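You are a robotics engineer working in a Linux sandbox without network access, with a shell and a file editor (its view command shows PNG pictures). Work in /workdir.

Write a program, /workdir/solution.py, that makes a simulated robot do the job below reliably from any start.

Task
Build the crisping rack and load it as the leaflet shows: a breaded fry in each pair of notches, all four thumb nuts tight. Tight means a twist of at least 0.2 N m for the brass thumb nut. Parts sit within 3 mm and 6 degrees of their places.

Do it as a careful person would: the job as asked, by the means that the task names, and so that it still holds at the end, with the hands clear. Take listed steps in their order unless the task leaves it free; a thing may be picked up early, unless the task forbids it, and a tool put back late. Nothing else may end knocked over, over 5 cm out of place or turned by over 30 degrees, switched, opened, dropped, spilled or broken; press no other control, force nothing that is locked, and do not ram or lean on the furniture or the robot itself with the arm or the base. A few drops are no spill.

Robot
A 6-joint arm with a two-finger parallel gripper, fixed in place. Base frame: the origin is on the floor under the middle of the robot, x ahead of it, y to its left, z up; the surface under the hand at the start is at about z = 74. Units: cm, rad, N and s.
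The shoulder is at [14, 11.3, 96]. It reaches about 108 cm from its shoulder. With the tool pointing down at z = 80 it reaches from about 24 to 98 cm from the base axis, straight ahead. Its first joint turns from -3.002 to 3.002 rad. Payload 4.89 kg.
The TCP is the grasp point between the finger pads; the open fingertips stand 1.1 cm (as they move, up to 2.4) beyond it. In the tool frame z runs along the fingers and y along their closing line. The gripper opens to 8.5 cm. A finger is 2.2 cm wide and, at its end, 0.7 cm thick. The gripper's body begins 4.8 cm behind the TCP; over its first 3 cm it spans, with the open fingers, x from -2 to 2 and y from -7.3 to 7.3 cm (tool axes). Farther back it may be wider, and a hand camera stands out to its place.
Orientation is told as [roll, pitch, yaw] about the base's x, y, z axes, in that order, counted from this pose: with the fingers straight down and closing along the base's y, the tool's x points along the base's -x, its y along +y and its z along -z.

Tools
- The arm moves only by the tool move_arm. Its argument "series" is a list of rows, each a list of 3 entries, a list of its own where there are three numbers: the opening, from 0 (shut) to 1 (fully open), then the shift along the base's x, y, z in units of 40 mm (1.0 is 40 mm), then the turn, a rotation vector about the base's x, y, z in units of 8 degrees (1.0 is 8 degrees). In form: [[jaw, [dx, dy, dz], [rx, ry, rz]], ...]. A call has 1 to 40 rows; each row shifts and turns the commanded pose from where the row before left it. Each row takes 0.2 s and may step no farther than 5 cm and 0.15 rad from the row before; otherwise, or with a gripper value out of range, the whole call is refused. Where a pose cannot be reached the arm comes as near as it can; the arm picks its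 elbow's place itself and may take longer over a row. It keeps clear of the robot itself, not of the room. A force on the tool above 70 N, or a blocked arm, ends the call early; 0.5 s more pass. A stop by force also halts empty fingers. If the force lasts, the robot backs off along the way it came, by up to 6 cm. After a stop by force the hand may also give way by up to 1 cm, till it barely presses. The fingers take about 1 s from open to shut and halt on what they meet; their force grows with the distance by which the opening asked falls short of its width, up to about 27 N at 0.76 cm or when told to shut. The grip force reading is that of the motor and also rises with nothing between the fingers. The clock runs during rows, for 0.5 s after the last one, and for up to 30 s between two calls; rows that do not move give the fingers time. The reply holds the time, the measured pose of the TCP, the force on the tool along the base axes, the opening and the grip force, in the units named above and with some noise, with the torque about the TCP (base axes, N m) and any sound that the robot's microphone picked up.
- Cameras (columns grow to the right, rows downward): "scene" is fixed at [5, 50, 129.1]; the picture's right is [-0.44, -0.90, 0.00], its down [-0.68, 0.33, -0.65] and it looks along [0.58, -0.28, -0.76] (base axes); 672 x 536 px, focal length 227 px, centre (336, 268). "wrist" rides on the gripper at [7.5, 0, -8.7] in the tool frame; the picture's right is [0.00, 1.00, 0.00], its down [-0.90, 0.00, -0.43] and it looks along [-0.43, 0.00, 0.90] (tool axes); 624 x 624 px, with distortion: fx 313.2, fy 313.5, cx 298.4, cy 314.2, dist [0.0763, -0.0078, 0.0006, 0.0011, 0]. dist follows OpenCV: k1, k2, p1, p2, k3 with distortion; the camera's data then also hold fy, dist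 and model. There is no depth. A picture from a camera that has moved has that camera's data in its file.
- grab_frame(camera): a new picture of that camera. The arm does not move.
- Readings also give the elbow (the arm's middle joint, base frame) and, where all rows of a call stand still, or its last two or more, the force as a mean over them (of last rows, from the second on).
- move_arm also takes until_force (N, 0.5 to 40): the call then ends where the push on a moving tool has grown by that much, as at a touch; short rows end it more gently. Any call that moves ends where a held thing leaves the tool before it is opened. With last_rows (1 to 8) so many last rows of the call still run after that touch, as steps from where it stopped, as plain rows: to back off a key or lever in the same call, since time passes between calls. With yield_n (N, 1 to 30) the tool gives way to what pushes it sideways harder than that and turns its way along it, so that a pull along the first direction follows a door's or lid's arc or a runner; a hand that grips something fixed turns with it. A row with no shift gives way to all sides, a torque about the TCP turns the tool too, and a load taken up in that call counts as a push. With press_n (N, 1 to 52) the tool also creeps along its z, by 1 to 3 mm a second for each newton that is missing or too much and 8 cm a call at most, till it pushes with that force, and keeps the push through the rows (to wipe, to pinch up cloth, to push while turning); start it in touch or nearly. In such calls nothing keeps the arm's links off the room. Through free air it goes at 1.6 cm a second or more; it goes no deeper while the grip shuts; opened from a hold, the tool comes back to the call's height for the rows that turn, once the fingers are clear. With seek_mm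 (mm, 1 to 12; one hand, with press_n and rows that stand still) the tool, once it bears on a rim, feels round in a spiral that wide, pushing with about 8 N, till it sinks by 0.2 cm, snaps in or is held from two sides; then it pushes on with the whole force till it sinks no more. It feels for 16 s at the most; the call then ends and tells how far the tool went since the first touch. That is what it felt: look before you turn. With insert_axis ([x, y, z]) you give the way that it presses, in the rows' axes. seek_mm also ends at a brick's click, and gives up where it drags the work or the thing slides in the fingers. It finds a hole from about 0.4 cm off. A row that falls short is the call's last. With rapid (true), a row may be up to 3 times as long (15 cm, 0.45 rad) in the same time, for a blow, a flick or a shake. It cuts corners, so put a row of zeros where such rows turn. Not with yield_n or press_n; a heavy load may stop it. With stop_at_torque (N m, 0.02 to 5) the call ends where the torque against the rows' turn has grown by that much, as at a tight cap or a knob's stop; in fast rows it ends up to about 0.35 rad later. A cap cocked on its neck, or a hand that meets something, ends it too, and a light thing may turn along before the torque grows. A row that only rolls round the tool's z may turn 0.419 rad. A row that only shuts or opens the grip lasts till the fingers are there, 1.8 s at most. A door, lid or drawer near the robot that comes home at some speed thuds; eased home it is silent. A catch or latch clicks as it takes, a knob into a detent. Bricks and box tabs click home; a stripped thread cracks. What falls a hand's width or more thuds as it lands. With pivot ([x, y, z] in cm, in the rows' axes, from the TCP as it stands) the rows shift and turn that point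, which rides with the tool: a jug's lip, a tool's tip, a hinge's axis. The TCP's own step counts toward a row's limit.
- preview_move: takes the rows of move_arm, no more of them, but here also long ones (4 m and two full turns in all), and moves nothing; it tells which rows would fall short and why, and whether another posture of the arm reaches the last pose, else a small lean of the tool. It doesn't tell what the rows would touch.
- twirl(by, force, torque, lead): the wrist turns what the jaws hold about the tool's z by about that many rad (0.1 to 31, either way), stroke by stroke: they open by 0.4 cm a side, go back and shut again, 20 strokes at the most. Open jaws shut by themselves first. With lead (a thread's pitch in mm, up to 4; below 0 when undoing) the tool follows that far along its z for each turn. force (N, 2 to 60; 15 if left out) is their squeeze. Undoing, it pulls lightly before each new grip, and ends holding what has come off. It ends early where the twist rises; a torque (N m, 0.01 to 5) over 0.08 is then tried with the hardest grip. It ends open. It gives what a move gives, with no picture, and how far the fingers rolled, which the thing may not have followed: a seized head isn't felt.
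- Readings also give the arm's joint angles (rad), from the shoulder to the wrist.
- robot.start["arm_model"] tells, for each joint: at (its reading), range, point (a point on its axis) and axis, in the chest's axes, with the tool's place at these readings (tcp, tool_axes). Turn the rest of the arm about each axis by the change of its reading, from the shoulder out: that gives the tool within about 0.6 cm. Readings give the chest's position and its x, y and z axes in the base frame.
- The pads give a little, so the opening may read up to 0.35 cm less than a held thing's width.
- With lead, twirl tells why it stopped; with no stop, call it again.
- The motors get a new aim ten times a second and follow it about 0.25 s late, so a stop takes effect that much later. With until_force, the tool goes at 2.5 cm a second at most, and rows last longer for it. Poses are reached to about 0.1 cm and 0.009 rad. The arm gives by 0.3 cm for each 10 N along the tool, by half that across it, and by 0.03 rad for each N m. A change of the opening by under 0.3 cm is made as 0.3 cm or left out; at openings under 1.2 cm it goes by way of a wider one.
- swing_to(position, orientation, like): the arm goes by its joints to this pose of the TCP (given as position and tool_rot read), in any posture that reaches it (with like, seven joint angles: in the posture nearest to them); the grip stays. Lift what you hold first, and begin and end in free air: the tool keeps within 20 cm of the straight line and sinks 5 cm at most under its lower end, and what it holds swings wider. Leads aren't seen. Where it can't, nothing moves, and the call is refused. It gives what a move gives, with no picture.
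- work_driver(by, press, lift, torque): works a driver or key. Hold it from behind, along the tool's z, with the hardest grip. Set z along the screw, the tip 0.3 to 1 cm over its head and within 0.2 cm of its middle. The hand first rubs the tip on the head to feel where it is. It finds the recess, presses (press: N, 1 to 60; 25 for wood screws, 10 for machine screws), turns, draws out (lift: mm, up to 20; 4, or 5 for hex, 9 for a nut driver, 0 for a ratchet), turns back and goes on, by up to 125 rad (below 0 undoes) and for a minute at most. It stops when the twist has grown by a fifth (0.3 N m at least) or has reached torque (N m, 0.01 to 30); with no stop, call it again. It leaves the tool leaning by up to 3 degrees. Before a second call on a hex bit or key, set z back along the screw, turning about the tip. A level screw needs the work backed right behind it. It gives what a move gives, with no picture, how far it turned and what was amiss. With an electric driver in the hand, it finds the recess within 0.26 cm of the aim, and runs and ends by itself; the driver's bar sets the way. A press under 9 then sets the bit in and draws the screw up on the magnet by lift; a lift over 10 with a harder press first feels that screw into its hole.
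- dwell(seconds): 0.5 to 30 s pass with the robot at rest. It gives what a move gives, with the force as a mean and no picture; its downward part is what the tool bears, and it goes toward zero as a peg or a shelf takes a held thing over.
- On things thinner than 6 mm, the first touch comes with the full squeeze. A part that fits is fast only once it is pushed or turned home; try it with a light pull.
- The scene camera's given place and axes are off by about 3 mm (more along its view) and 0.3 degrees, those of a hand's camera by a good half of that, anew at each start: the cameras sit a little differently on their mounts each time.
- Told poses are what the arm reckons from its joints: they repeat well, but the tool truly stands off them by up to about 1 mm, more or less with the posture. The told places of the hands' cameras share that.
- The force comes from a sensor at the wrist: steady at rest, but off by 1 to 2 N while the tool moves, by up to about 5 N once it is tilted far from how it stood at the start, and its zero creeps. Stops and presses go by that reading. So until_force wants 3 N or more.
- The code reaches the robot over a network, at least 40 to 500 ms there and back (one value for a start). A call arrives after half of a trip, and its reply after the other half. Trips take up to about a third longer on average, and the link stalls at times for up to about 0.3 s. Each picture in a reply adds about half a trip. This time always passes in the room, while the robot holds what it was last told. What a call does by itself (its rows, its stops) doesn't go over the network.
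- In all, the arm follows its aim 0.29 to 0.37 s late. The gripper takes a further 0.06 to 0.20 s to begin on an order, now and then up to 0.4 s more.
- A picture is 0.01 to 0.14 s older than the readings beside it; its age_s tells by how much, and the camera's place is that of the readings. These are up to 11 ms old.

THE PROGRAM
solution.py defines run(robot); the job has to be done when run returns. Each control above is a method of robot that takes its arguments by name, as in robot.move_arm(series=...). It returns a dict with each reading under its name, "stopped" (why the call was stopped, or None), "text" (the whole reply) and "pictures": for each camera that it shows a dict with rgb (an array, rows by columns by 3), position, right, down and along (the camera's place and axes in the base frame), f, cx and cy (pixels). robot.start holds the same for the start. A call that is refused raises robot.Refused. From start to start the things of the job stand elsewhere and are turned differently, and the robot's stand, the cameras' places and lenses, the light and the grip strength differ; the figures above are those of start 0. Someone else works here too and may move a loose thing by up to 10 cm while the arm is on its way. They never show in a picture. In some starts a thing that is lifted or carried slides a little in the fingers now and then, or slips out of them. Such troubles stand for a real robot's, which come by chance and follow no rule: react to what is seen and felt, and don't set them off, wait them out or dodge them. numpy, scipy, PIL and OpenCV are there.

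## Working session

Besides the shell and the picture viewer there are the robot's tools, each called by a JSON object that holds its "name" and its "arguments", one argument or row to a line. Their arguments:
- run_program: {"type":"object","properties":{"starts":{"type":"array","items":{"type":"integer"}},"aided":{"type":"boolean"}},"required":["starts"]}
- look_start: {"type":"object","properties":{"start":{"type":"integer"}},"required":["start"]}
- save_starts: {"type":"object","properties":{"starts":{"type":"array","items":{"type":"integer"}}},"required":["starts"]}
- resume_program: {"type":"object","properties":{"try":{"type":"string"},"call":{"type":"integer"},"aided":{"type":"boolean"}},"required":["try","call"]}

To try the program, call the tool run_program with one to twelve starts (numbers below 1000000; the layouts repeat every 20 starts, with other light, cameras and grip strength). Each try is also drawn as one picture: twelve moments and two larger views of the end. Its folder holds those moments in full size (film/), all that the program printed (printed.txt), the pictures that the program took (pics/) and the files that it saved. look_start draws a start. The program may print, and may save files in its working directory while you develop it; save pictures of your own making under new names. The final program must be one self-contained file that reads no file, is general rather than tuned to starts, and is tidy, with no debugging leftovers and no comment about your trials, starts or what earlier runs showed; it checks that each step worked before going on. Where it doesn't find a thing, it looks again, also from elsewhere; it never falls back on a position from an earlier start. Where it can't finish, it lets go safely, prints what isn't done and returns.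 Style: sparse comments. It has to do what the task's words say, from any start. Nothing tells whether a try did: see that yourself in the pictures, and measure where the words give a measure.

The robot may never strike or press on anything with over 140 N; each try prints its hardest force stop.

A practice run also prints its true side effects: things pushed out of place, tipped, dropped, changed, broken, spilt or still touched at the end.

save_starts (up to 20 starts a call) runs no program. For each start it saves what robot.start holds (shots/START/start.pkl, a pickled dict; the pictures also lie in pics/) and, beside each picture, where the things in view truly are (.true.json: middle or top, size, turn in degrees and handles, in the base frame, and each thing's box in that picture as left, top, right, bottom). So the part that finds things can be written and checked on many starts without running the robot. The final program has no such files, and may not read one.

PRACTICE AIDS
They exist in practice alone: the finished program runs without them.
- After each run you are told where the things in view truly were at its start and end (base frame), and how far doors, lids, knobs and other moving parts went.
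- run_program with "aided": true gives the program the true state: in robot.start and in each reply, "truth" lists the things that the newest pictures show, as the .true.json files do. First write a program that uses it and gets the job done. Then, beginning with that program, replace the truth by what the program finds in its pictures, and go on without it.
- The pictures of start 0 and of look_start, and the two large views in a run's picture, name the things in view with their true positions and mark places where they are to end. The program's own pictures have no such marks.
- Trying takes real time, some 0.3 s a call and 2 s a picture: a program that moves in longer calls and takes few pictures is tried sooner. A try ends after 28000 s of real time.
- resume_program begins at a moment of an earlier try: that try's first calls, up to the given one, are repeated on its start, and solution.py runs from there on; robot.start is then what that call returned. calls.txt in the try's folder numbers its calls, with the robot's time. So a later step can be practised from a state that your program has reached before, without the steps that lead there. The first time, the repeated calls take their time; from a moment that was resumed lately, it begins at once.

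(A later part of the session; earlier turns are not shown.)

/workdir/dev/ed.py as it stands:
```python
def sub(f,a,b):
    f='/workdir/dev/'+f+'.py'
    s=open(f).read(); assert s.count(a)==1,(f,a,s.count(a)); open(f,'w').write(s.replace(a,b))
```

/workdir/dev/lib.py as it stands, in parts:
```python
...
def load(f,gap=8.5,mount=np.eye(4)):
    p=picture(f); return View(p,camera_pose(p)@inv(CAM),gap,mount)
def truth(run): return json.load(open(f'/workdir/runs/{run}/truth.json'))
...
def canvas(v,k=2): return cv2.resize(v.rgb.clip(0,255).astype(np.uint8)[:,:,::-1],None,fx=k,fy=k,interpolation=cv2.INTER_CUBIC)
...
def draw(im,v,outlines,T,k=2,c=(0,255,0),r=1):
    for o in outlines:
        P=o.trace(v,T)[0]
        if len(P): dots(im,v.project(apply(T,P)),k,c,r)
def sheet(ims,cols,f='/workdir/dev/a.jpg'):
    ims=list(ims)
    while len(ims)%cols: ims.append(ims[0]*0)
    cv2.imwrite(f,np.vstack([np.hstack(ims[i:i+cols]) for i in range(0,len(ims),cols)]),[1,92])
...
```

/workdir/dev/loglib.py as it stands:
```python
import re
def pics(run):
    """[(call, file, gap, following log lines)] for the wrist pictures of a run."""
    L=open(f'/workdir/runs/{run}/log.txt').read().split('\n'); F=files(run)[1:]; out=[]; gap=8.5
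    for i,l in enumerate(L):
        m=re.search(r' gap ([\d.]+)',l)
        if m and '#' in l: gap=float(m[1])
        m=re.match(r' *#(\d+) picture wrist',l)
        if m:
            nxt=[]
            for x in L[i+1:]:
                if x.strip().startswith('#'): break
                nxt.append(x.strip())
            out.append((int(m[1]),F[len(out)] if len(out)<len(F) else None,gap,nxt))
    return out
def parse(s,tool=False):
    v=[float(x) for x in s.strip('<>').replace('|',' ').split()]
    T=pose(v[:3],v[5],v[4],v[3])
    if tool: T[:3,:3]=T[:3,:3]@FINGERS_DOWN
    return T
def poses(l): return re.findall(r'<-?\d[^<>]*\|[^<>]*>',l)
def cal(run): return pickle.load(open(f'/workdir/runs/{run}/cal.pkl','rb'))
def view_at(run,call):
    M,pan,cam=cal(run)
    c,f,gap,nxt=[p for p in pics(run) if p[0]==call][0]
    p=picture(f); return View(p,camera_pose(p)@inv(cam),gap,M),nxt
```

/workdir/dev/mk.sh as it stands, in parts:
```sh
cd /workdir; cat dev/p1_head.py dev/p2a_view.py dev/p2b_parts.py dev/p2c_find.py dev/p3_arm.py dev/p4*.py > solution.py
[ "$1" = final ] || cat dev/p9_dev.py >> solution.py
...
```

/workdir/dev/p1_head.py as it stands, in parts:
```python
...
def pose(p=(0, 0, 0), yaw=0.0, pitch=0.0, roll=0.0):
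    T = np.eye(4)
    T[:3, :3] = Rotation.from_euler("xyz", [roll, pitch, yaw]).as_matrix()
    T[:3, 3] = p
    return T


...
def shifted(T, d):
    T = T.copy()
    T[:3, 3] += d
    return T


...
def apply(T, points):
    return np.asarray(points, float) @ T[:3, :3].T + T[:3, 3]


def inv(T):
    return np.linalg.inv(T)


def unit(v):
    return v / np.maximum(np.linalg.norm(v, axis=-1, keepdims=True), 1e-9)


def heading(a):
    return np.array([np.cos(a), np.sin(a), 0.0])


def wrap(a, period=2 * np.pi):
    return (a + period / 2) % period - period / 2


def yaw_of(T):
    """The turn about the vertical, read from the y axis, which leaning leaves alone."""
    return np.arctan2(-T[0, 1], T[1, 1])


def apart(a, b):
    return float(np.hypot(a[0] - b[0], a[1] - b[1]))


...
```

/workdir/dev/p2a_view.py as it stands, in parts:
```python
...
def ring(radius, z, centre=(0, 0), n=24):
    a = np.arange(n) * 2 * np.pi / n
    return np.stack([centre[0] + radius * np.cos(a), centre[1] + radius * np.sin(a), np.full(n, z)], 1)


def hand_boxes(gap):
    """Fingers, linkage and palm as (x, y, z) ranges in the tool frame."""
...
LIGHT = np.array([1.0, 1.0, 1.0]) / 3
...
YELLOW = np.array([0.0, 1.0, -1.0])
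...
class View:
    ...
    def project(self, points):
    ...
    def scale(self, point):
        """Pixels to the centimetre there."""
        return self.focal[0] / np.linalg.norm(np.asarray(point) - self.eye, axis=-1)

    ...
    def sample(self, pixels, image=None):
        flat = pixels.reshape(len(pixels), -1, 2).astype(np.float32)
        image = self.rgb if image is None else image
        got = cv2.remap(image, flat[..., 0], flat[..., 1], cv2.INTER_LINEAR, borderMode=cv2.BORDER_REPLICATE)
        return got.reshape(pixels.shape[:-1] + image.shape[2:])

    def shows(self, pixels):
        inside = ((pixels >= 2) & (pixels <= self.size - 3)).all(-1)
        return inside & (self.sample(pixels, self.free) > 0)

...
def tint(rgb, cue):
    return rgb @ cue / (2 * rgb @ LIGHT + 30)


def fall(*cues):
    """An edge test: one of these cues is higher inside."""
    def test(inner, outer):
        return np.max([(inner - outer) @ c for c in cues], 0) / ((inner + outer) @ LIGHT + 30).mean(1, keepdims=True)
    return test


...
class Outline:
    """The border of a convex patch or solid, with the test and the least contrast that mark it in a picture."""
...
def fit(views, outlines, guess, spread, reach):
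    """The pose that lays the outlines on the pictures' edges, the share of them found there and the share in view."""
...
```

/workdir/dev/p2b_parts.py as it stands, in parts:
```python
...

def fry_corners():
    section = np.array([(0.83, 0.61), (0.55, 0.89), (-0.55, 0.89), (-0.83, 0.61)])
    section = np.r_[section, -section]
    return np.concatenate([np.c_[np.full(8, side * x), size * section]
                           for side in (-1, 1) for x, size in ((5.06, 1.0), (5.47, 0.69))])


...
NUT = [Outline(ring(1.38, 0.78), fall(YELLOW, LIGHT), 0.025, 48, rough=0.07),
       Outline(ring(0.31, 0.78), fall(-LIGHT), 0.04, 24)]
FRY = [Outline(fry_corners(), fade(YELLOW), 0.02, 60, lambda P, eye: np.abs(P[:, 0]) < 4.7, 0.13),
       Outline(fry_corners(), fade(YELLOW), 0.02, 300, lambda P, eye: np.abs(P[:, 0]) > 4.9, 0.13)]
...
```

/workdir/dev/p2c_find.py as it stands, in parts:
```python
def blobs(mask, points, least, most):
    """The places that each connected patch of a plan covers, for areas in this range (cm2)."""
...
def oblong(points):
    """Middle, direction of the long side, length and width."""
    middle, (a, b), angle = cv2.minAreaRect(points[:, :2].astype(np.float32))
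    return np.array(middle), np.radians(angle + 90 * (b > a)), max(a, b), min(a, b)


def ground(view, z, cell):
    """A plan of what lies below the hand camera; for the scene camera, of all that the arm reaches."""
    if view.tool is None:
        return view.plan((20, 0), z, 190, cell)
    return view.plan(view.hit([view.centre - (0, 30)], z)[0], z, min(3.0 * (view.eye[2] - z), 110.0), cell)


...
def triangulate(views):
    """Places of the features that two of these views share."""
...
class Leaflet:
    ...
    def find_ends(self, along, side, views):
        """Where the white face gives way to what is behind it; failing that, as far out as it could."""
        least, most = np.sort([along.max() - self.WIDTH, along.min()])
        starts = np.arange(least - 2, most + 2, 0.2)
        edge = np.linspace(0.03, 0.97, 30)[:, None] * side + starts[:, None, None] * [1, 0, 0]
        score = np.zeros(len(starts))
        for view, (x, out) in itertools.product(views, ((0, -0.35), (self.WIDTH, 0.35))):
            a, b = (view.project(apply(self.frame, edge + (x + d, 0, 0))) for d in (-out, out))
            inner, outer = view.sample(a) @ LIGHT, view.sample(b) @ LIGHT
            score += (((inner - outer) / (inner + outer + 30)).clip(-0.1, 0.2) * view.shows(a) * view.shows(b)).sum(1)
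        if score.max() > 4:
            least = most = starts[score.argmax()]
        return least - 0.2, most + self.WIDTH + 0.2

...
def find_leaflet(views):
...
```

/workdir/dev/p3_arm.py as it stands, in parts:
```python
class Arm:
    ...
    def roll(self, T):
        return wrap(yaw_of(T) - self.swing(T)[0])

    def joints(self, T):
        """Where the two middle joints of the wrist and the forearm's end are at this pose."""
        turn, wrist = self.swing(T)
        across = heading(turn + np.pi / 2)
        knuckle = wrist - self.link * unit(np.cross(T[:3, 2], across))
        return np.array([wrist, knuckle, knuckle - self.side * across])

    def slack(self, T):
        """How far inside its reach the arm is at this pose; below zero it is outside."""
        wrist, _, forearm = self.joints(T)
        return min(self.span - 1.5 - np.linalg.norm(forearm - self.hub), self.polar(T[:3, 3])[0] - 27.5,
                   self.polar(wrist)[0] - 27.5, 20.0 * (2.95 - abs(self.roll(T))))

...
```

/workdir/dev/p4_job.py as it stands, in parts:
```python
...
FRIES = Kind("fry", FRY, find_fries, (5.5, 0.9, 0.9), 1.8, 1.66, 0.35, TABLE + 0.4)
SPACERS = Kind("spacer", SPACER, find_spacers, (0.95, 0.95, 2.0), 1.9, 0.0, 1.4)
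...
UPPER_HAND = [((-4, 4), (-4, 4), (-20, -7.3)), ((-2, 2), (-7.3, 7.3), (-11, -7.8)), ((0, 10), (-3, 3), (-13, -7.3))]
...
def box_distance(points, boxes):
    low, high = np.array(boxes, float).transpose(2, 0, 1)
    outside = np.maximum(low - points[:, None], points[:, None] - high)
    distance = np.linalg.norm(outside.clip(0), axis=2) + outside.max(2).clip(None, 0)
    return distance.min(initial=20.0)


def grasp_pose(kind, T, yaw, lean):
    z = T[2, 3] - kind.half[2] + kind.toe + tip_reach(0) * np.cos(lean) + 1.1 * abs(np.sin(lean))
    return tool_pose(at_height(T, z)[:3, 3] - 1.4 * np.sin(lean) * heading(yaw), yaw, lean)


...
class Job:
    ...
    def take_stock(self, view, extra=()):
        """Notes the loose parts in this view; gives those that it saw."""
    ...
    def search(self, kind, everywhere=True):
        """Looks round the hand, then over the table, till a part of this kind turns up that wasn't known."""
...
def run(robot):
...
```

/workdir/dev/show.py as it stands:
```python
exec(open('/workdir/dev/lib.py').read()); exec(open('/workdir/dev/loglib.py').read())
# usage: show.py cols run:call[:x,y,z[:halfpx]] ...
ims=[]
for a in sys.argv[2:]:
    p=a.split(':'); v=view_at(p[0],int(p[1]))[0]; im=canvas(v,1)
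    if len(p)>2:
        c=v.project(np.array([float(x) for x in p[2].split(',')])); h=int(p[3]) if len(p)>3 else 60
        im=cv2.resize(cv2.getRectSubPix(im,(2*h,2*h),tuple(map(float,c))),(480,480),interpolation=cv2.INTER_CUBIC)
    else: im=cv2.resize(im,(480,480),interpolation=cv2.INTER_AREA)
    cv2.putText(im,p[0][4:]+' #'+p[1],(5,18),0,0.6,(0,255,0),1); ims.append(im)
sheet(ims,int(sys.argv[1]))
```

View /workdir/dev/a.jpg

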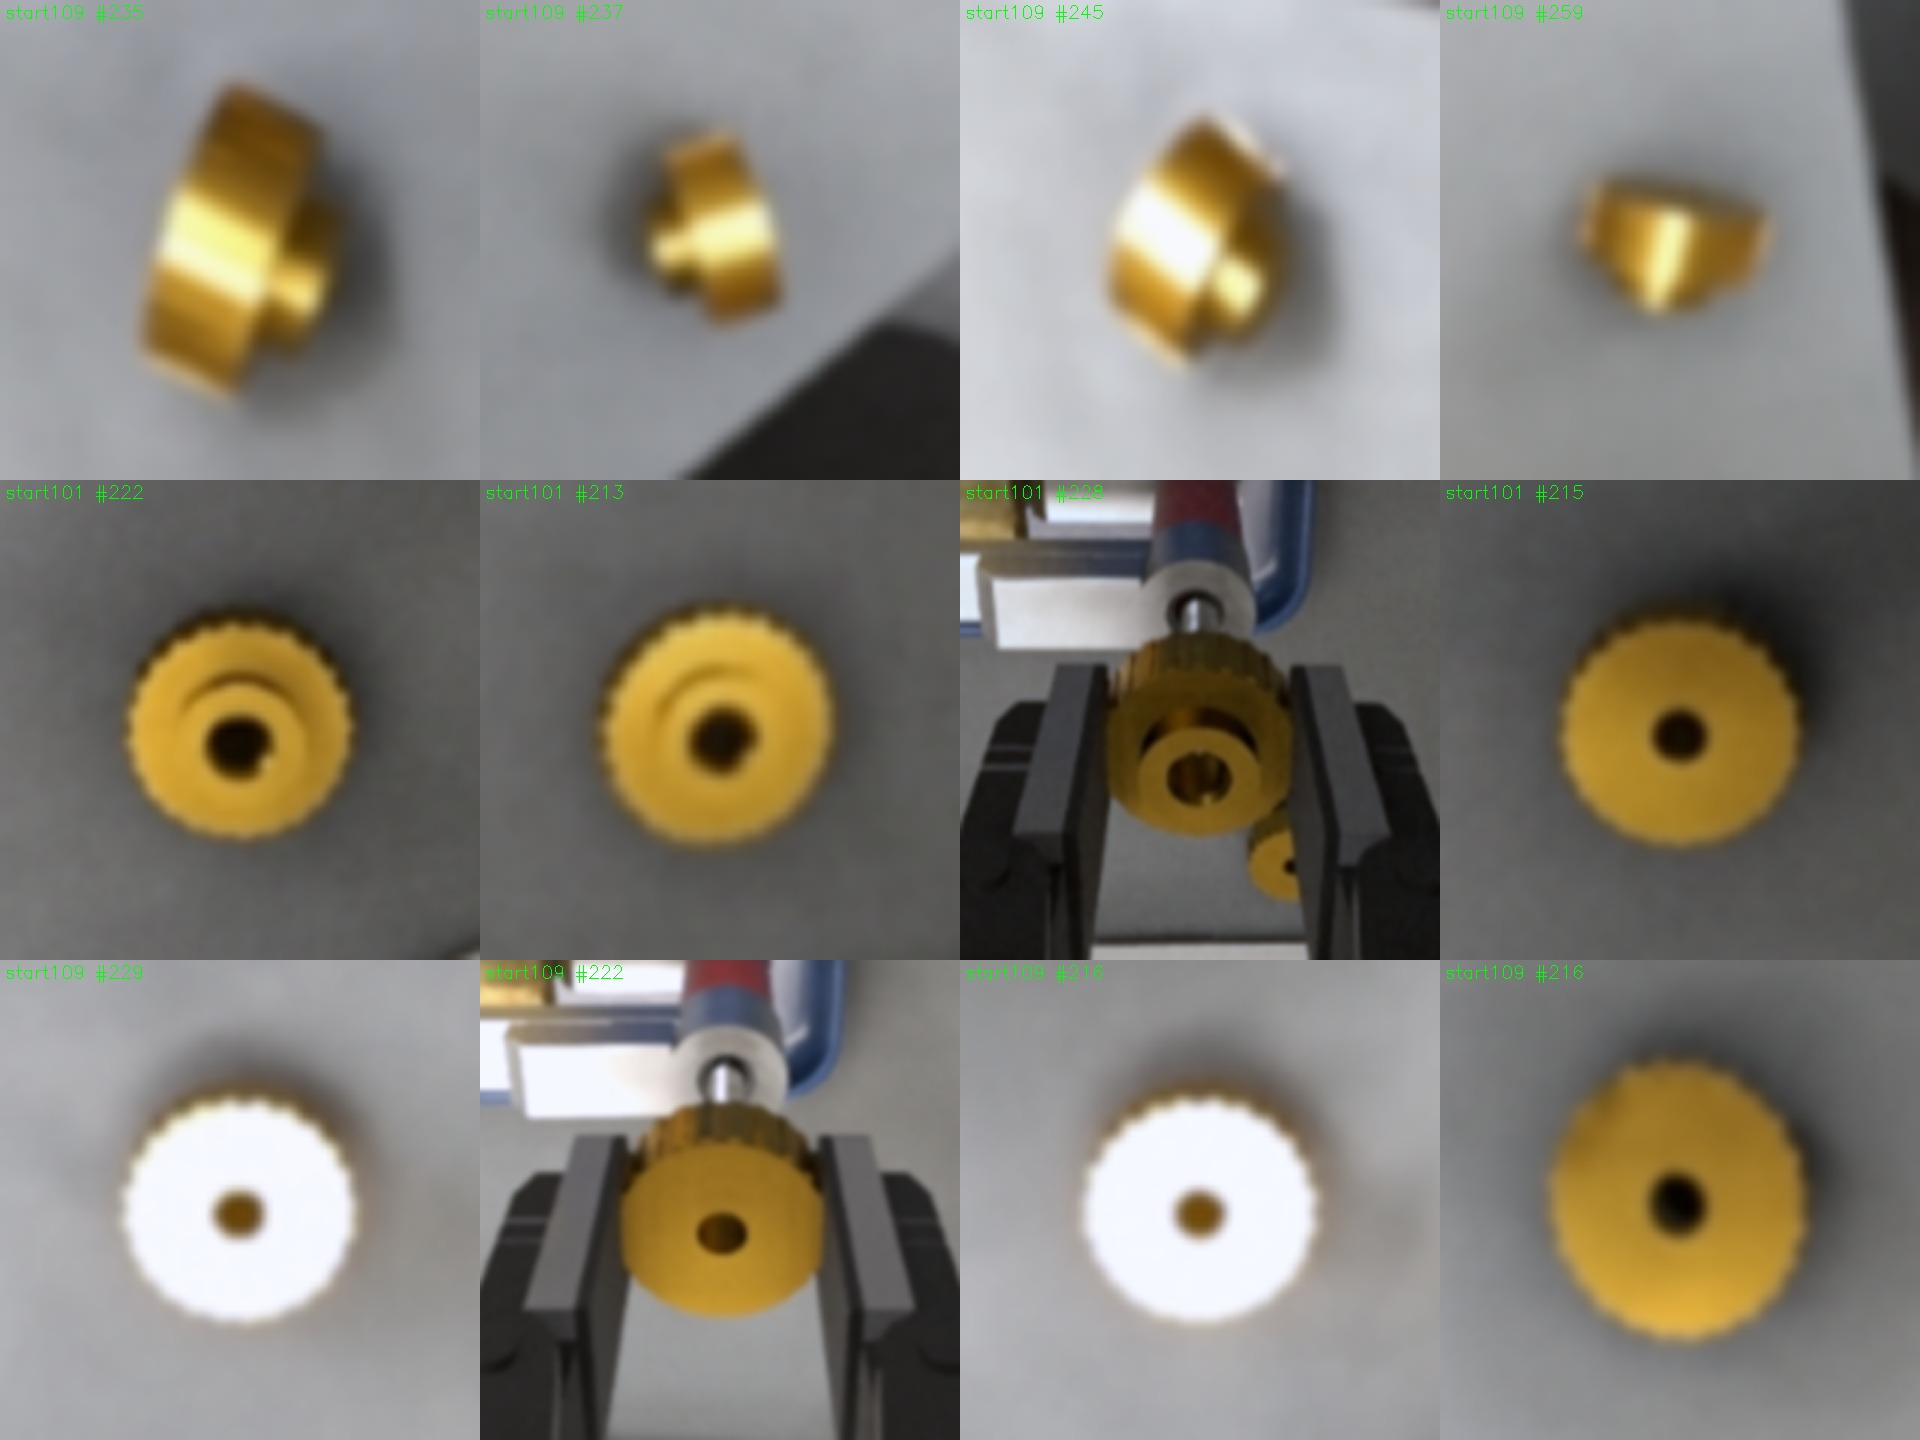

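```bash
cd /workdir; grep -c TRUE runs/01[128]*/log.txt; grep "TRUE" runs/01[28]*/log.txt | grep -vE "rail|fry|spacer" | cut -c1-150 | head; python3 - <<'E'
import re,glob,numpy as np
for d in sorted(glob.glob('runs/01[28]*')):
    L=open(d+'/log.txt').read().split('\n'); 
    for i,l in enumerate(L):
        m=re.search(r'> pick ([\w ]+)<(\S+) (\S+) ',l)
        if m:
            for x in L[i+1:i+30]:
                n=re.search(r'= close_in [\w ]+<(\S+) (\S+) .*-> (.{5})',x)
                if n:
                    dd=np.hypot(float(m[2])-float(n[1]),float(m[3])-float(n[2]))
                    if dd>0.6 or n[3].startswith('None'): print(d,m[1],m[2],m[3],'moved %.1f'%dd,n[3])
                    break
        if '< pick -> False' in l: print(d,'pick false',L[i-2].strip()[:140])
E
grep -A3 -E "> thread_on" runs/018_start10[25]/log.txt | grep "= lower" | awk '{print $NF}' | tr '\n' ' '
```

```text
runs/011_start4/log.txt:0
runs/012_start11/log.txt:18
runs/012_start13/log.txt:25
runs/012_start19/log.txt:28
runs/012_start7/log.txt:27
runs/018_start101/log.txt:23
runs/018_start102/log.txt:27
runs/018_start103/log.txt:27
runs/018_start105/log.txt:27
runs/018_start106/log.txt:26
runs/018_start108/log.txt:25
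runs/018_start109/log.txt:22
runs/018_start111/log.txt:18
runs/012_start11 fallen spacer 54.18 57.32 moved 0.0 None 
runs/012_start11 pick false > pick fallen spacer<54.18 57.32 74.95|0.000 0.000 1.209> None
runs/012_start11 fallen spacer 54.18 57.32 moved 0.0 None 
runs/012_start11 pick false > pick fallen spacer<54.18 57.32 74.95|0.000 0.000 1.209> None
runs/012_start11 fallen spacer 54.18 57.32 moved 0.0 None 
runs/012_start11 pick false > pick fallen spacer<54.18 57.32 74.95|0.000 0.000 1.209> None
runs/012_start19 pick false #70 move_arm 3  t 128.6 [65.96, -52.0, 77.09] [0.0, -0.002, -0.106] F [-0.3, -0.3, -0.1] gap 2.16 1.5 stopped in row 3: the held thing left 
runs/018_start101 pick false #218 move_arm 3  t 408.1 [58.9, 45.55, 76.81] [0.0, 0.004, 0.527] F [-0.3, 0.4, 1.1] gap 0.0 21.3
runs/018_start106 pick false #240 move_arm 3  t 437.1 [91.99, 11.25, 77.22] [0.0, 0.003, 0.667] F [0.2, 0.0, 0.1] gap 1.56 0.1
0.00 0.19 0.00 0.00 0.00 0.16 0.00 0.00 0.30 0.36 0.36 1.09 0.21 0.00 0.21 0.00 0.22 0.18 0.21 0.00 0.00 0.39 0.33 0.36 0.33 
```

```bash
cd /workdir; grep -A18 "^mount" runs/018_start108/log.txt | cut -c1-150; grep -E "choose fry|search" runs/018_start108/log.txt | cut -c1-30,120-300 | tail -8; python3 -c "
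import json
for t in json.load(open('runs/008_start8/truth.json')): 
    if 'fry' in t['name'] or 'tray' in t['name'] or 'pan' in t['name']: print(t['name'],t['centre'],t['yaw'],t.get('size'))"; grep -A18 "^mount" runs/018_start111/log.txt | cut -c1-150
```

```text
mount <0.03 -0.01 -0.14|-0.001 0.001 -0.002> pan <78.74 26.93 74.00|0.000 0.000 2.361> leaflet <88.00 42.69 74.00|0.000 0.000 -0.917>
   fry<85.15 -1.54 75.30|0.000 0.000 0.961> 3
   fry<105.74 0.19 75.30|0.000 0.000 0.933> 2
   fry<101.42 3.04 75.30|0.000 0.000 0.916> 1
   fry<97.35 6.31 75.30|0.000 0.000 0.971> 2
   fry<93.03 9.10 75.30|0.000 0.000 0.930> 3
   spacer<64.36 22.04 76.00|0.000 0.000 0.000> 6
   thumb nut<71.66 47.82 74.78|0.000 0.000 0.000> 5
   thumb nut<85.71 38.26 74.78|0.000 0.000 0.000> 8
   rail<58.49 48.10 74.90|0.000 0.000 2.224> 3
   spacer<37.65 32.74 76.00|0.000 0.000 0.000> 1
   thumb nut<70.12 5.00 74.78|0.000 0.000 0.000> 5
   thumb nut<54.88 24.61 74.78|0.000 0.000 0.000> 3
   spacer<62.49 64.87 76.00|0.000 0.000 0.000> 3
   fry<93.65 -7.68 75.30|0.000 0.000 0.930> 2
   fry<89.41 -4.59 75.30|0.000 0.000 0.885> 2
   fry<97.95 -10.74 75.30|0.000 0.000 0.854> 1
   rail<45.88 43.27 74.90|0.000 0.000 2.421> 1
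   rail<41.82 36.05 74.90|0.000 0.000 2.428> 1
 = choose fry (<2.20 0.00 3.90.000 0.897> <2.20 0.00 3.90|0.000 0.000 1.571>) 
 = choose fry (<6.60 0.00 3.90.000 1.571>) 
 = choose fry (<-6.60 0.00 9.71> <6.60 0.00 9.70|0.000 0.000 1.571>) -> (fry<97.26 6.30 75.30|0.000 0.000 0.990> <-6.60 0.00 9.70|0.000 0.000 1.571>) 
 = choose fry (<-2.20 0.00 9.7>) -> (fry<97.73 -10.71 75.30|0.000 0.000 0.876> <-2.20 0.00 9.70|0.000 0.000 1.571>) 
 = choose fry (<2.20 0.00 9.70.000 0.895> <2.20 0.00 9.70|0.000 0.000 1.571>) 
 = choose fry (<6.60 0.00 9.70
 > search fry
 < search -> False 
drip pan [78.9, 27.1, 79.6] -45.0 [29.0, 17.0, 11.3]
breaded fry [85.3, -1.5, 75.3] -34.0 [1.8, 11.0, 1.8]
breaded fry [89.5, -4.6, 75.3] -38.0 [1.8, 11.0, 1.8]
breaded fry [93.7, -7.6, 75.3] -35.0 [1.8, 11.0, 1.8]
breaded fry [97.9, -10.7, 75.3] -39.0 [1.8, 11.0, 1.8]
breaded fry [93.1, 9.3, 75.3] -37.0 [1.8, 11.0, 1.8]
breaded fry [97.3, 6.3, 75.3] -33.0 [1.8, 11.0, 1.8]
breaded fry [101.5, 3.2, 75.3] -38.0 [1.8, 11.0, 1.8]
mount <0.05 -0.03 -0.08|-0.000 0.001 -0.000> pan <51.67 17.63 74.00|0.000 0.000 0.727> leaflet <68.82 38.08 74.00|0.000 0.000 -0.746>
   fry<66.75 -12.60 75.30|0.000 0.000 0.661> 3
   fry<63.20 -8.72 75.30|0.000 0.000 0.734> 5
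   fry<59.69 -4.80 75.30|0.000 0.000 0.691> 5
   fry<76.71 -3.57 75.30|0.000 0.000 0.730> 3
   fry<56.17 -0.93 75.30|0.000 0.000 0.759> 6
   fry<73.22 0.32 75.30|0.000 0.000 0.682> 2
   fry<69.73 4.18 75.30|0.000 0.000 0.771> 4
   fry<66.09 7.92 75.30|0.000 0.000 0.713> 7
   spacer<52.13 42.14 76.00|0.000 0.000 0.000> 6
   spacer<59.82 42.15 76.00|0.000 0.000 0.000> 4
   spacer<53.56 55.84 76.00|0.000 0.000 0.000> 4
   thumb nut<38.84 4.42 74.78|0.000 0.000 0.000> 6
   thumb nut<34.89 24.77 74.78|0.000 0.000 0.000> 7
   rail<28.59 39.85 74.90|0.000 0.000 2.297> 3
   thumb nut<29.65 16.84 74.78|0.000 0.000 0.000> 5
   thumb nut<19.32 23.72 74.78|0.000 0.000 0.000> 3
   spacer<32.56 61.62 76.00|0.000 0.000 0.000> 2
   rail<19.30 30.72 74.90|0.000 0.000 2.369> 1
```

```bash
cd /workdir; ls shots shots/8 shots/8/pics; python3 - <<'E'
import json,glob,numpy as np
for s in range(20):
    T=[]
    for f in glob.glob(f'shots/{s}/**/*.true.json',recursive=True):
        d=json.load(open(f)); T+=d if isinstance(d,list) else d.get('things',[])
    pan=[t for t in T if t['name']=='drip pan']; fr={tuple(t['centre'][:2]):t['yaw'] for t in T if 'fry' in t['name']}
    r=lambda p:np.hypot(p[0]-6,p[1])
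    far=max(fr,key=r) if fr else None
    print(s,pan[0]['centre'][:2] if pan else None,pan[0]['yaw'] if pan else None,'r %.0f'%r(pan[0]['centre']) if pan else '',len(fr),far,'%.1f'%r(far) if far else '',fr.get(far), sorted({t['name'] for t in T}-{'drip pan','breaded fry'}))
E
```

```text
shots:
0
1
10
11
12
13
14
15
16
17
18
19
2
3
4
5
6
7
8
9

shots/8:
pics
start.pkl

shots/8/pics:
000_scene.json
000_scene.png
000_scene.true.json
000_wrist.json
000_wrist.png
000_wrist.true.json
0 [54.5, 25.3] -40.0 r 55 7 (84.7, 1.6) 78.7 -51.0 ['notched rail', 'rack spacer']
1 [66.2, 23.1] -48.0 r 64 7 (96.5, 5.0) 90.6 -47.0 ['notched rail', 'rack spacer']
2 [54.5, 24.5] -43.0 r 54 7 (86.3, 4.7) 80.4 -58.0 ['notched rail', 'rack spacer']
3 [71.0, 26.3] -44.0 r 70 7 (96.3, 2.9) 90.3 -34.0 ['notched rail', 'rack spacer']
4 [47.8, 27.6] -41.0 r 50 7 (74.6, 1.1) 68.6 -42.0 ['notched rail', 'rack spacer']
5 [56.0, 26.4] -43.0 r 57 7 (86.7, 5.6) 80.9 -46.0 ['notched rail', 'rack spacer']
6 [68.8, 38.0] -47.0 r 73 7 (91.9, 11.3) 86.6 -52.0 ['notched rail', 'rack spacer']
7 [73.0, 32.3] -45.0 r 74 7 (104.0, 9.0) 98.4 -55.0 ['notched rail', 'rack spacer']
8 [78.9, 27.1] -45.0 r 78 7 (101.5, 3.2) 95.6 -38.0 ['notched rail', 'rack spacer']
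9 [52.8, 29.6] -45.0 r 55 7 (82.4, 9.3) 77.0 -57.0 ['notched rail', 'rack spacer']
10 [57.9, 25.0] -45.0 r 58 7 (88.1, 3.1) 82.2 -38.0 ['notched rail', 'rack spacer']
11 [51.7, 17.7] -138.0 r 49 7 (73.1, 0.3) 67.1 -50.0 ['notched rail', 'rack spacer']
12 [52.3, 24.0] -45.0 r 52 7 (82.4, 1.5) 76.4 -54.0 ['notched rail', 'rack spacer']
13 [70.2, 20.3] -45.0 r 67 8 (97.0, -6.5) 91.2 -48.0 ['notched rail', 'rack spacer']
14 [70.6, 33.6] -51.0 r 73 7 (93.6, 10.1) 88.2 -44.0 ['notched rail', 'rack spacer']
15 [63.7, 21.6] -48.0 r 62 7 (90.2, -0.1) 84.2 -36.0 ['notched rail', 'rack spacer']
16 [65.9, 23.7] -44.0 r 64 7 (95.2, 1.9) 89.2 -50.0 ['notched rail', 'rack spacer']
17 [59.3, 32.6] -47.0 r 62 7 (85.7, 4.3) 79.8 -58.0 ['notched rail', 'rack spacer']
18 [59.4, 24.0] -45.0 r 59 7 (89.5, 2.4) 83.5 -39.0 ['notched rail', 'rack spacer']
19 [58.1, -23.6] -87.0 r 57 7 (65.0, -62.3) 85.8 -97.0 ['notched rail', 'rack spacer']
```

```bash
cd /workdir; cat > dev/off.py <<'E'
exec(open('/workdir/dev/lib.py').read()); exec(open('/workdir/dev/loglib.py').read())
for _f in sorted(glob.glob('/workdir/dev/p[34]*.py')): exec(compile(open(_f).read(),_f,'exec'))
class Fake:
    def __init__(s,n): s.start=pickle.load(open(f'/workdir/shots/{n%20}/start.pkl','rb'))
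def job_of(run):
    j=Job(Fake(int(run.split('start')[1]))); j.mount,j.pan,j.camera=cal(run)
    V=[view_at(run,p[0])[0] for p in pics(run)[:9]]
    j.leaflet=find_leaflet(V)
    for v in V: j.take_stock(v)
    return j
E
python3 - <<'E'
exec(open('/workdir/dev/off.py').read())
j=Job(Fake(8)); a=j.arm; print(a.hub,a.side,a.span,a.link,a.stem); print(j.robot.start['arm_model'])
F=pose((105.74,0.19,75.3),0.933)
for lean in (0,.3,.45,.6,.75,.9):
    T=grasp_pose(FRIES,F,0.933,lean); T2=grasp_pose(FRIES,F,0.933+np.pi,-lean)
    print(lean,round(a.slack(T),2),round(a.slack(T2),2),round(a.roll(T2),2),[round(a.slack(shifted(T,-1.3*heading(.933))),2)],[round(a.slack(T@pose(roll=r)),2) for r in (-.2,-.1,.1,.2)])
j=job_of('018_start111')
print(j.leaflet.ends,j.leaflet.lean)
sp=[t for t in j.loose if t.kind is SPACERS and apart(t.place,(53.56,55.84))<1][0]
print(apply(inv(j.leaflet.frame),sp.place))
pts=j.leaflet.points
for lean in (0,.15,-.15,.3,-.3,.45,-.45,.6,-.6,-.8):
    best=[]
    for yaw in np.arange(24)*np.pi/12:
        T=grasp_pose(SPACERS,sp.T,yaw,lean); near=apply(inv(T),pts); J=j.arm.joints(T)
        c=(box_distance(near[(np.abs(near[:, :2]) < 14).all(1)], hand_boxes(2.7) + UPPER_HAND),*(np.linalg.norm(pts - J[:, None], axis=2).min(1) - 6.0))
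        best.append((min(c),round(yaw,2),np.round(c,1),round(j.arm.slack(T),1)))
    print(lean,max(best,key=lambda b:b[0]))
E
```

```text
[ 6.   -0.01 96.  ] 13.399220999999999 81.69215203897112 10.004331999999998 24.203592
{'at': [0.8875, -0.074, 0.0, 1.68913, 1.61548, 1.5708, 0.88767], 'range': [[-2.96706, 2.96706], [-1.65806, 1.95477], [0.0, 0.0], [0.03491, 2.86234], [-1.15192, 4.76475], [-2.96706, 2.96706], [-3.05433, 3.05433]], 'point': [[6.0, 0.0, 0.0], [-4.7, 8.71, 0.0], [-4.7, 8.71, 0.0], [3.47, -1.99, 42.38], [28.2, 28.37, 40.64], [18.35, 36.39, 40.64], [24.67, 44.15, 30.65]], 'axis': [[0.0, 0.0, 1.0], [-0.7755, 0.6314, 0.0], [0.0, 0.0, 0.0], [-0.7755, 0.6314, 0.0], [0.7755, -0.6314, 0.0], [-0.6314, -0.7755, -0.0004], [0.0002, 0.0003, -1.0]], 'slides': [False, False, False, False, False, False, False], 'tcp': [24.67, 44.15, 16.44], 'tool_axes': [[-1.0, 0.0002, -0.0002], [0.0002, 1.0, 0.0003], [0.0002, 0.0003, -1.0]]}
0 -8.8 -8.8 -2.08 [np.float64(-8.03)] [np.float64(-12.97), np.float64(-10.85), np.float64(-6.84), np.float64(-5.0)]
0.3 -4.42 -4.42 -2.01 [np.float64(-3.71)] [np.float64(-8.61), np.float64(-6.45), np.float64(-2.54), np.float64(-0.82)]
0.45 -2.54 -2.54 -1.97 [np.float64(-1.86)] [np.float64(-6.71), np.float64(-4.54), np.float64(-0.71), np.float64(0.92)]
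0.6 -0.96 -0.96 -1.94 [np.float64(-0.3)] [np.float64(-5.06), np.float64(-2.91), np.float64(0.78), np.float64(2.31)]
0.75 0.25 0.25 -1.91 [np.float64(0.89)] [np.float64(-3.71), np.float64(-1.61), np.float64(1.87), np.float64(3.26)]
0.9 0.97 0.97 -1.88 [np.float64(1.61)] [np.float64(-2.71), np.float64(-0.72), np.float64(2.41), np.float64(3.62)]
(np.float64(-23.78909417726418), np.float64(20.380295344831815)) 0.5167734996316642
[-23.523   2.526   2.   ]
0 (np.float64(-0.4690401737065244), np.float64(0.0), array([-0.5,  5.7, 14.3, 15.9]), np.float64(17.8))
0.15 (np.float64(-0.13080200701755862), np.float64(0.0), array([-0.1,  8.1, 16.2, 17.1]), np.float64(20.3))
-0.15 (np.float64(-0.6684998839164642), np.float64(2.62), array([-0.7,  6.8, 15.2, 15.8]), np.float64(18.5))
0.3 (np.float64(-0.13080200701755862), np.float64(0.0), array([-0.1, 10.6, 17.8, 17.9]), np.float64(22.5))
-0.3 (np.float64(-0.20016961778566023), np.float64(2.88), array([-0.2,  9.7, 17.2, 16.7]), np.float64(16.8))
0.45 (np.float64(-0.13080200701755862), np.float64(0.0), array([-0.1, 12.9, 19.2, 18.2]), np.float64(24.4))
-0.45 (np.float64(-0.13080200701755862), np.float64(3.14), array([-0.1, 12.9, 19.2, 18.2]), np.float64(12.0))
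0.6 (np.float64(-0.13080200701755862), np.float64(0.0), array([-0.1, 14.9, 20.1, 18. ]), np.float64(25.7))
-0.6 (np.float64(-0.13080200701755862), np.float64(3.14), array([-0.1, 14.9, 20.1, 18. ]), np.float64(12.7))
-0.8 (np.float64(-0.1295863830452446), np.float64(2.88), array([-0.1, 16.3, 20.5, 14.8]), np.float64(19.7))
```

```bash
cd /workdir; python3 dev/show.py 3 018_start111:3 018_start111:15 018_start111:17 018_start111:19 018_start111:9 018_start111:5 2>&1 | tail -3; grep -m12 "picture wrist" runs/018_start111/log.txt | tr '\n' ' '
```

```text
  #3 picture wrist  #5 picture wrist  #7 picture wrist  #9 picture wrist  #11 picture wrist  #13 picture wrist  #15 picture wrist  #17 picture wrist  #19 picture wrist   #21 picture wrist    #27 picture wrist  #32 picture wrist 
```

View /workdir/dev/a.jpg

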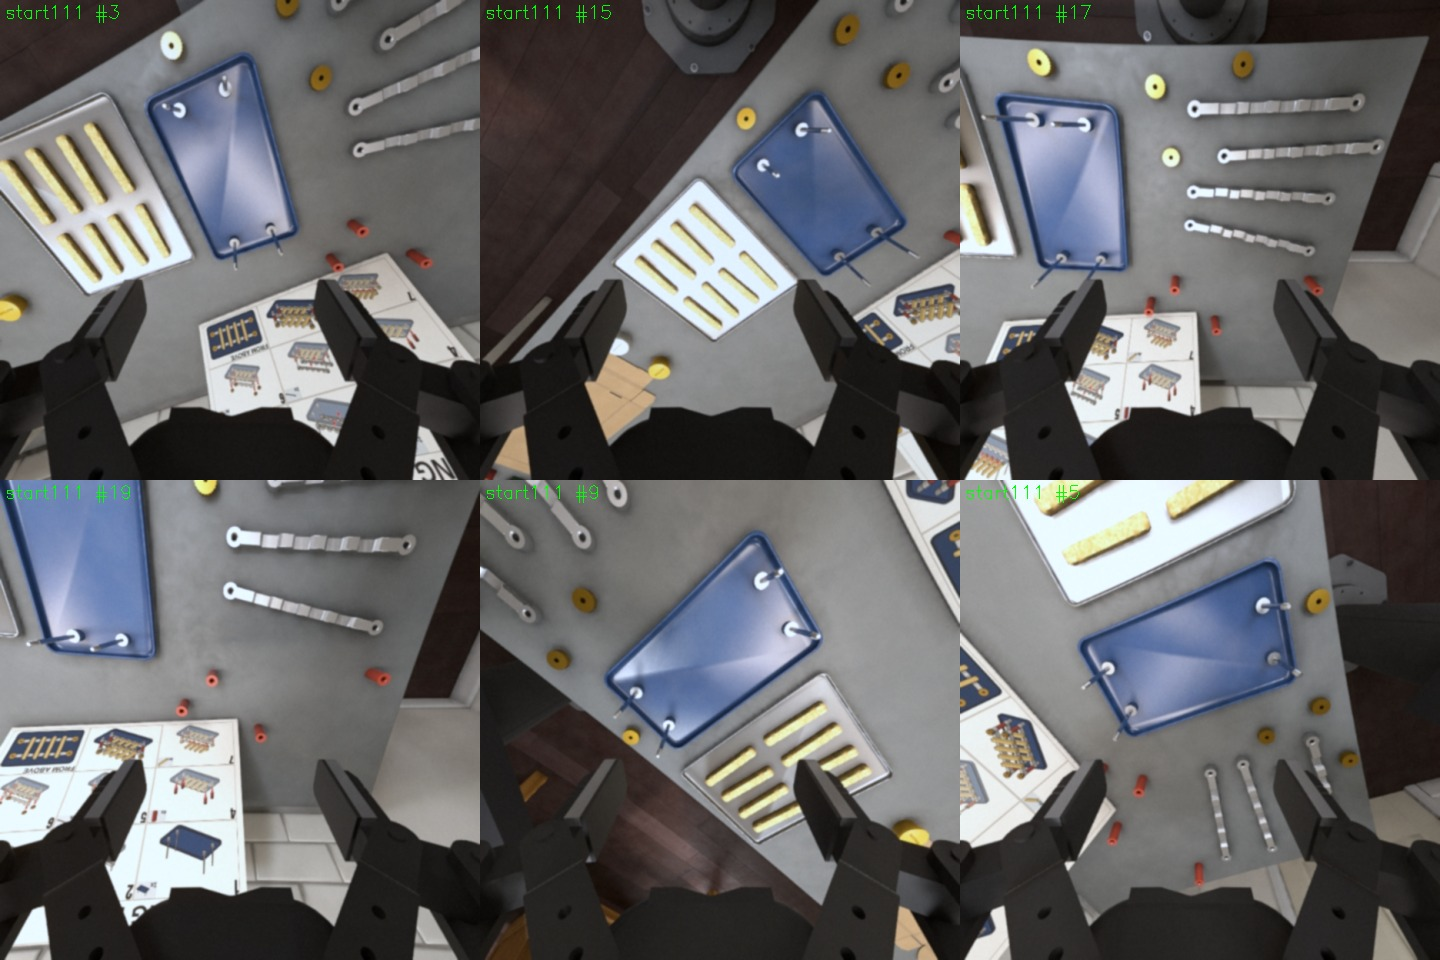

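```bash
cd /workdir; cat > dev/t23.py <<'E'
exec(open('/workdir/dev/off.py').read())
import sys
for run in sorted(glob.glob('runs/018*'))+sorted(glob.glob('runs/012*')):
    run=run[5:]
    V=[view_at(run,p[0])[0] for p in pics(run)[:9]]
    P=triangulate(V); L=find_leaflet(V)
    q=apply(inv(L.frame),P); d=q[:,1]*np.cos(L.lean)-q[:,2]*np.sin(L.lean); on=(np.abs(d)<0.3)&(q[:,2]>2)
    side=np.array([0,np.sin(L.lean),np.cos(L.lean)])*30.5
    xs=np.arange(-35,35,0.2); edge=np.linspace(0.03,0.97,30)[:,None]*side+xs[:,None,None]*[1,0,0]
    S=np.zeros((2,len(xs)))
    for view,(k,out) in itertools.product(V,((0,-.35),(1,.35))):
        a,b=(view.project(apply(L.frame,edge+(dd,0,0))) for dd in (-out,out))
        i,o=view.sample(a)@LIGHT,view.sample(b)@LIGHT
        S[k]+=(((i-o)/(i+o+30)).clip(-.1,.2)*view.shows(a)*view.shows(b)).sum(1)
    top=lambda s,m:[(round(xs[i],1),round(s[i],1)) for i in np.argsort(-s*m*(s==cv2.dilate(s[None],np.ones((1,7)))[0]))[:2]]
    print(run,on.sum(),np.round([q[on,0].min(),q[on,0].max()],1),np.round(L.ends,1),round(L.lean,3),str((top(S[0],xs<-12),top(S[1],xs>12))).replace('np.float64',''))
E
python3 dev/t23.py
```

```text
018_start101 447 [-20.3  16.6] [-21.8  20.6] 0.525 ([((-21.6), (16.0)), ((-20.2), (2.3))], [((20.4), (6.8)), ((12.4), (3.9))])
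018_start102 306 [-14.9  22.1] [-16.1  26.3] 0.524 ([((-16.2), (8.6)), ((-14.2), (1.3))], [((12.6), (5.3)), ((26.0), (3.6))])
018_start103 315 [-19.8  17.1] [-20.9  21.5] 0.523 ([((-21.0), (15.3)), ((-19.4), (2.3))], [((21.2), (6.2)), ((12.8), (3.1))])
018_start105 998 [-24.7  15.2] [-26.2  16.2] 0.525 ([((-26.0), (11.6)), ((-14.8), (4.4))], [((16.0), (11.4)), ((13.8), (3.3))])
018_start106 1032 [-26.7  14. ] [-27.4  15. ] 0.523 ([((-27.0), (14.7)), ((-16.2), (4.5))], [((14.8), (14.7)), ((12.4), (2.9))])
018_start108 462 [-27.1  12.8] [-28.4  14. ] 0.536 ([((-28.2), (9.8)), ((-17.2), (3.7))], [((13.8), (14.1)), ((15.2), (0.6))])
018_start109 398 [-20.8  18.1] [-21.5  20.9] 0.523 ([((-21.2), (7.6)), ((-21.4), (7.6))], [((20.8), (6.9)), ((14.4), (3.7))])
018_start111 253 [-23.6  19.8] [-23.8  20.4] 0.517 ([((-19.6), (13.2)), ((-17.8), (1.2))], [((22.6), (6.4)), ((12.6), (3.7))])
012_start11 224 [-23.6  19.9] [-23.8  20.1] 0.517 ([((-19.8), (12.6)), ((-17.8), (1.3))], [((22.4), (5.5)), ((12.4), (3.7))])
012_start13 622 [-20.2  17.9] [-21.7  20.7] 0.53 ([((-21.4), (13.8)), ((-19.6), (2.2))], [((20.6), (8.2)), ((12.4), (6.0))])
012_start19 907 [-20.5  17.9] [-21.7  20.7] 0.528 ([((-21.6), (16.4)), ((-12.2), (3.0))], [((20.4), (12.6)), ((12.0), (5.2))])
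012_start7 479 [-13.6  21. ] [-15.1  27.3] 0.527 ([((-14.8), (5.6)), ((-13.4), (1.1))], [((13.6), (5.1)), ((16.8), (3.0))])
```

```bash
cd /workdir; mkdir -p dev/bak1; cp dev/p*.py dev/bak1/; python3 - <<'E'
exec(open('/workdir/dev/ed.py').read())
sub('p2c_find','least, most = np.sort([along.max() - self.WIDTH, along.min()])','least, most = np.sort(np.percentile(along, [97, 3]) - (self.WIDTH, 0))')
sub('p2b_parts','''def fry_corners():''','''def tipped_nut_outlines(tilt):
    """The borders of a nut's disc and hub, with its top tipped towards x."""
    tipped = pose(pitch=tilt)

    def border(own, other, samples):
        def beside_other(P, eye):
            x, y, z = apply(inv(tipped), P + np.linspace(-3, 3, 61)[:, None, None] * unit(eye - P)).T
            return ~((np.hypot(x, y) < other[0]) & (other[1] < z) & (z < other[2])).any(1)
        corners = apply(tipped, np.r_[ring(own[0], own[1]), ring(own[0], own[2])])
        return Outline(corners, fall(YELLOW, LIGHT), 0.05, samples, beside_other, 0.08)

    disc, hub = (1.38, -0.22, 0.78), (0.77, -0.78, -0.22)
    hole = [Outline(apply(tipped, ring(0.31, 0.78)), fall(-LIGHT), 0.04, 24)] * (tilt < 1)
    return [border(disc, hub, 48), border(hub, disc, 48)] + hole


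def fry_corners():''')
sub('p2b_parts','''FRY = [Outline(''','''UPTURNED_NUT = [Outline(ring(1.38, 0.22), fall(YELLOW, LIGHT), 0.025, 48, rough=0.07),
                Outline(ring(0.43, 0.78), fall(-LIGHT), 0.04, 24)]
FRY = [Outline(''')
E
cat > dev/t24.py <<'E'
exec(open('/workdir/dev/off.py').read())
EDGE=tipped_nut_outlines(np.pi/2); TILT=tipped_nut_outlines(0.73)
def patches(view,z):
    points, rgb, shown = ground(view, z, 0.15)
    mask=cv2.morphologyEx((shown & (tint(rgb, YELLOW) > 0.08)).astype(np.uint8),cv2.MORPH_CLOSE,np.ones((7,7)))
    return blobs(mask, points, 1.5, 14)
ims=[]
for run,call,p in [('018_start109',c,(31.39,20.2)) for c in (235,237,245,247,259)]+[('018_start101',c,(78.16,34.57)) for c in (213,222)]+[('018_start101',215,(58.82,45.49)),('018_start109',229,(30.47,23.33)),('018_start109',216,(35.14,26.45)),('018_start109',216,(30.47,23.33))]:
    v=view_at(run,call)[0]; t=time.time()
    ps=[oblong(q) for q in patches(v,75.2)]; near=[q for q in ps if apart(q[0],p)<2]
    m=near[0][0] if near else np.array(p); res=[]
    for name,o,h,yaws in (('up',NUT,.78,[0]),('down',UPTURNED_NUT,.78,[0]),('edge',EDGE,1.38,np.arange(12)*np.pi/6),('tilt',TILT,1.09,np.arange(12)*np.pi/6)):
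        r=sorted((fit([v],o,pose([*m,74+h],y),[.6,.6,0,0,0,.3*(len(yaws)>1)],0.5) for y in yaws),key=lambda f:-f[1])
        other=[f[1] for f in r if abs(wrap(yaw_of(f[0])-yaw_of(r[0][0])))>1]
        res.append((r[0][1],name,o,r[0][0],other[0] if other else 0))
    print(run,call,'%.0fpx'%v.scale([*p,75]),len(ps),len(near),' '.join('%s %.2f(%.2f)'%(r[1],r[0],r[4]) for r in res),'%.1fs'%(time.time()-t),end=' ')
    b=max(res,key=lambda r:r[0]); print(b[3][:2,3],round(yaw_of(b[3]),2))
    im=canvas(v,8); draw(im,v,b[2],b[3],8,r=1); c=(v.project(b[3][:3,3])+.5)*8
    ims.append(cv2.getRectSubPix(im,(400,400),tuple(map(float,c))))
sheet(ims[:8],4)
E
python3 dev/t24.py
```

```text
018_start109 235 10px 8 1 up 0.14(0.00) down 0.18(0.00) edge 0.82(0.68) tilt 0.41(0.36) 0.2s [31.425 20.378] -1.2
018_start109 237 8px 7 1 up 0.21(0.00) down 0.26(0.00) edge 0.76(0.46) tilt 0.35(0.31) 0.2s [31.483 20.413] -1.19
018_start109 245 7px 7 1 up 0.30(0.00) down 0.29(0.00) edge 0.62(0.48) tilt 0.42(0.40) 0.2s [31.405 20.203] 1.65
018_start109 247 8px 13 1 up 0.31(0.00) down 0.30(0.00) edge 0.80(0.39) tilt 0.44(0.43) 0.2s [31.327 20.427] -1.26
018_start109 259 7px 11 1 up 0.33(0.00) down 0.35(0.00) edge 0.62(0.44) tilt 0.62(0.36) 0.2s [31.527 20.005] -1.1
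018_start101 213 10px 13 1 up 0.85(0.00) down 0.99(0.00) edge 0.60(0.59) tilt 0.65(0.53) 0.1s [78.299 34.599] -0.0
018_start101 222 13px 9 1 up 0.78(0.00) down 0.96(0.00) edge 0.59(0.56) tilt 0.65(0.53) 0.1s [78.33  34.611] -0.0
018_start101 215 14px 3 1 up 1.00(0.00) down 0.75(0.00) edge 0.65(0.63) tilt 0.74(0.52) 0.1s [58.822 45.491] -0.0
018_start109 229 13px 2 0 up 1.00(0.00) down 0.47(0.00) edge 0.65(0.62) tilt 0.58(0.54) 0.1s [30.471 23.331] -0.0
018_start109 216 13px 1 0 up 1.00(0.00) down 0.46(0.00) edge 0.64(0.63) tilt 0.57(0.53) 0.1s [35.137 26.453] -0.0
018_start109 216 14px 1 1 up 1.00(0.00) down 0.64(0.00) edge 0.55(0.50) tilt 0.58(0.57) 0.1s [30.462 23.355] -0.0
```

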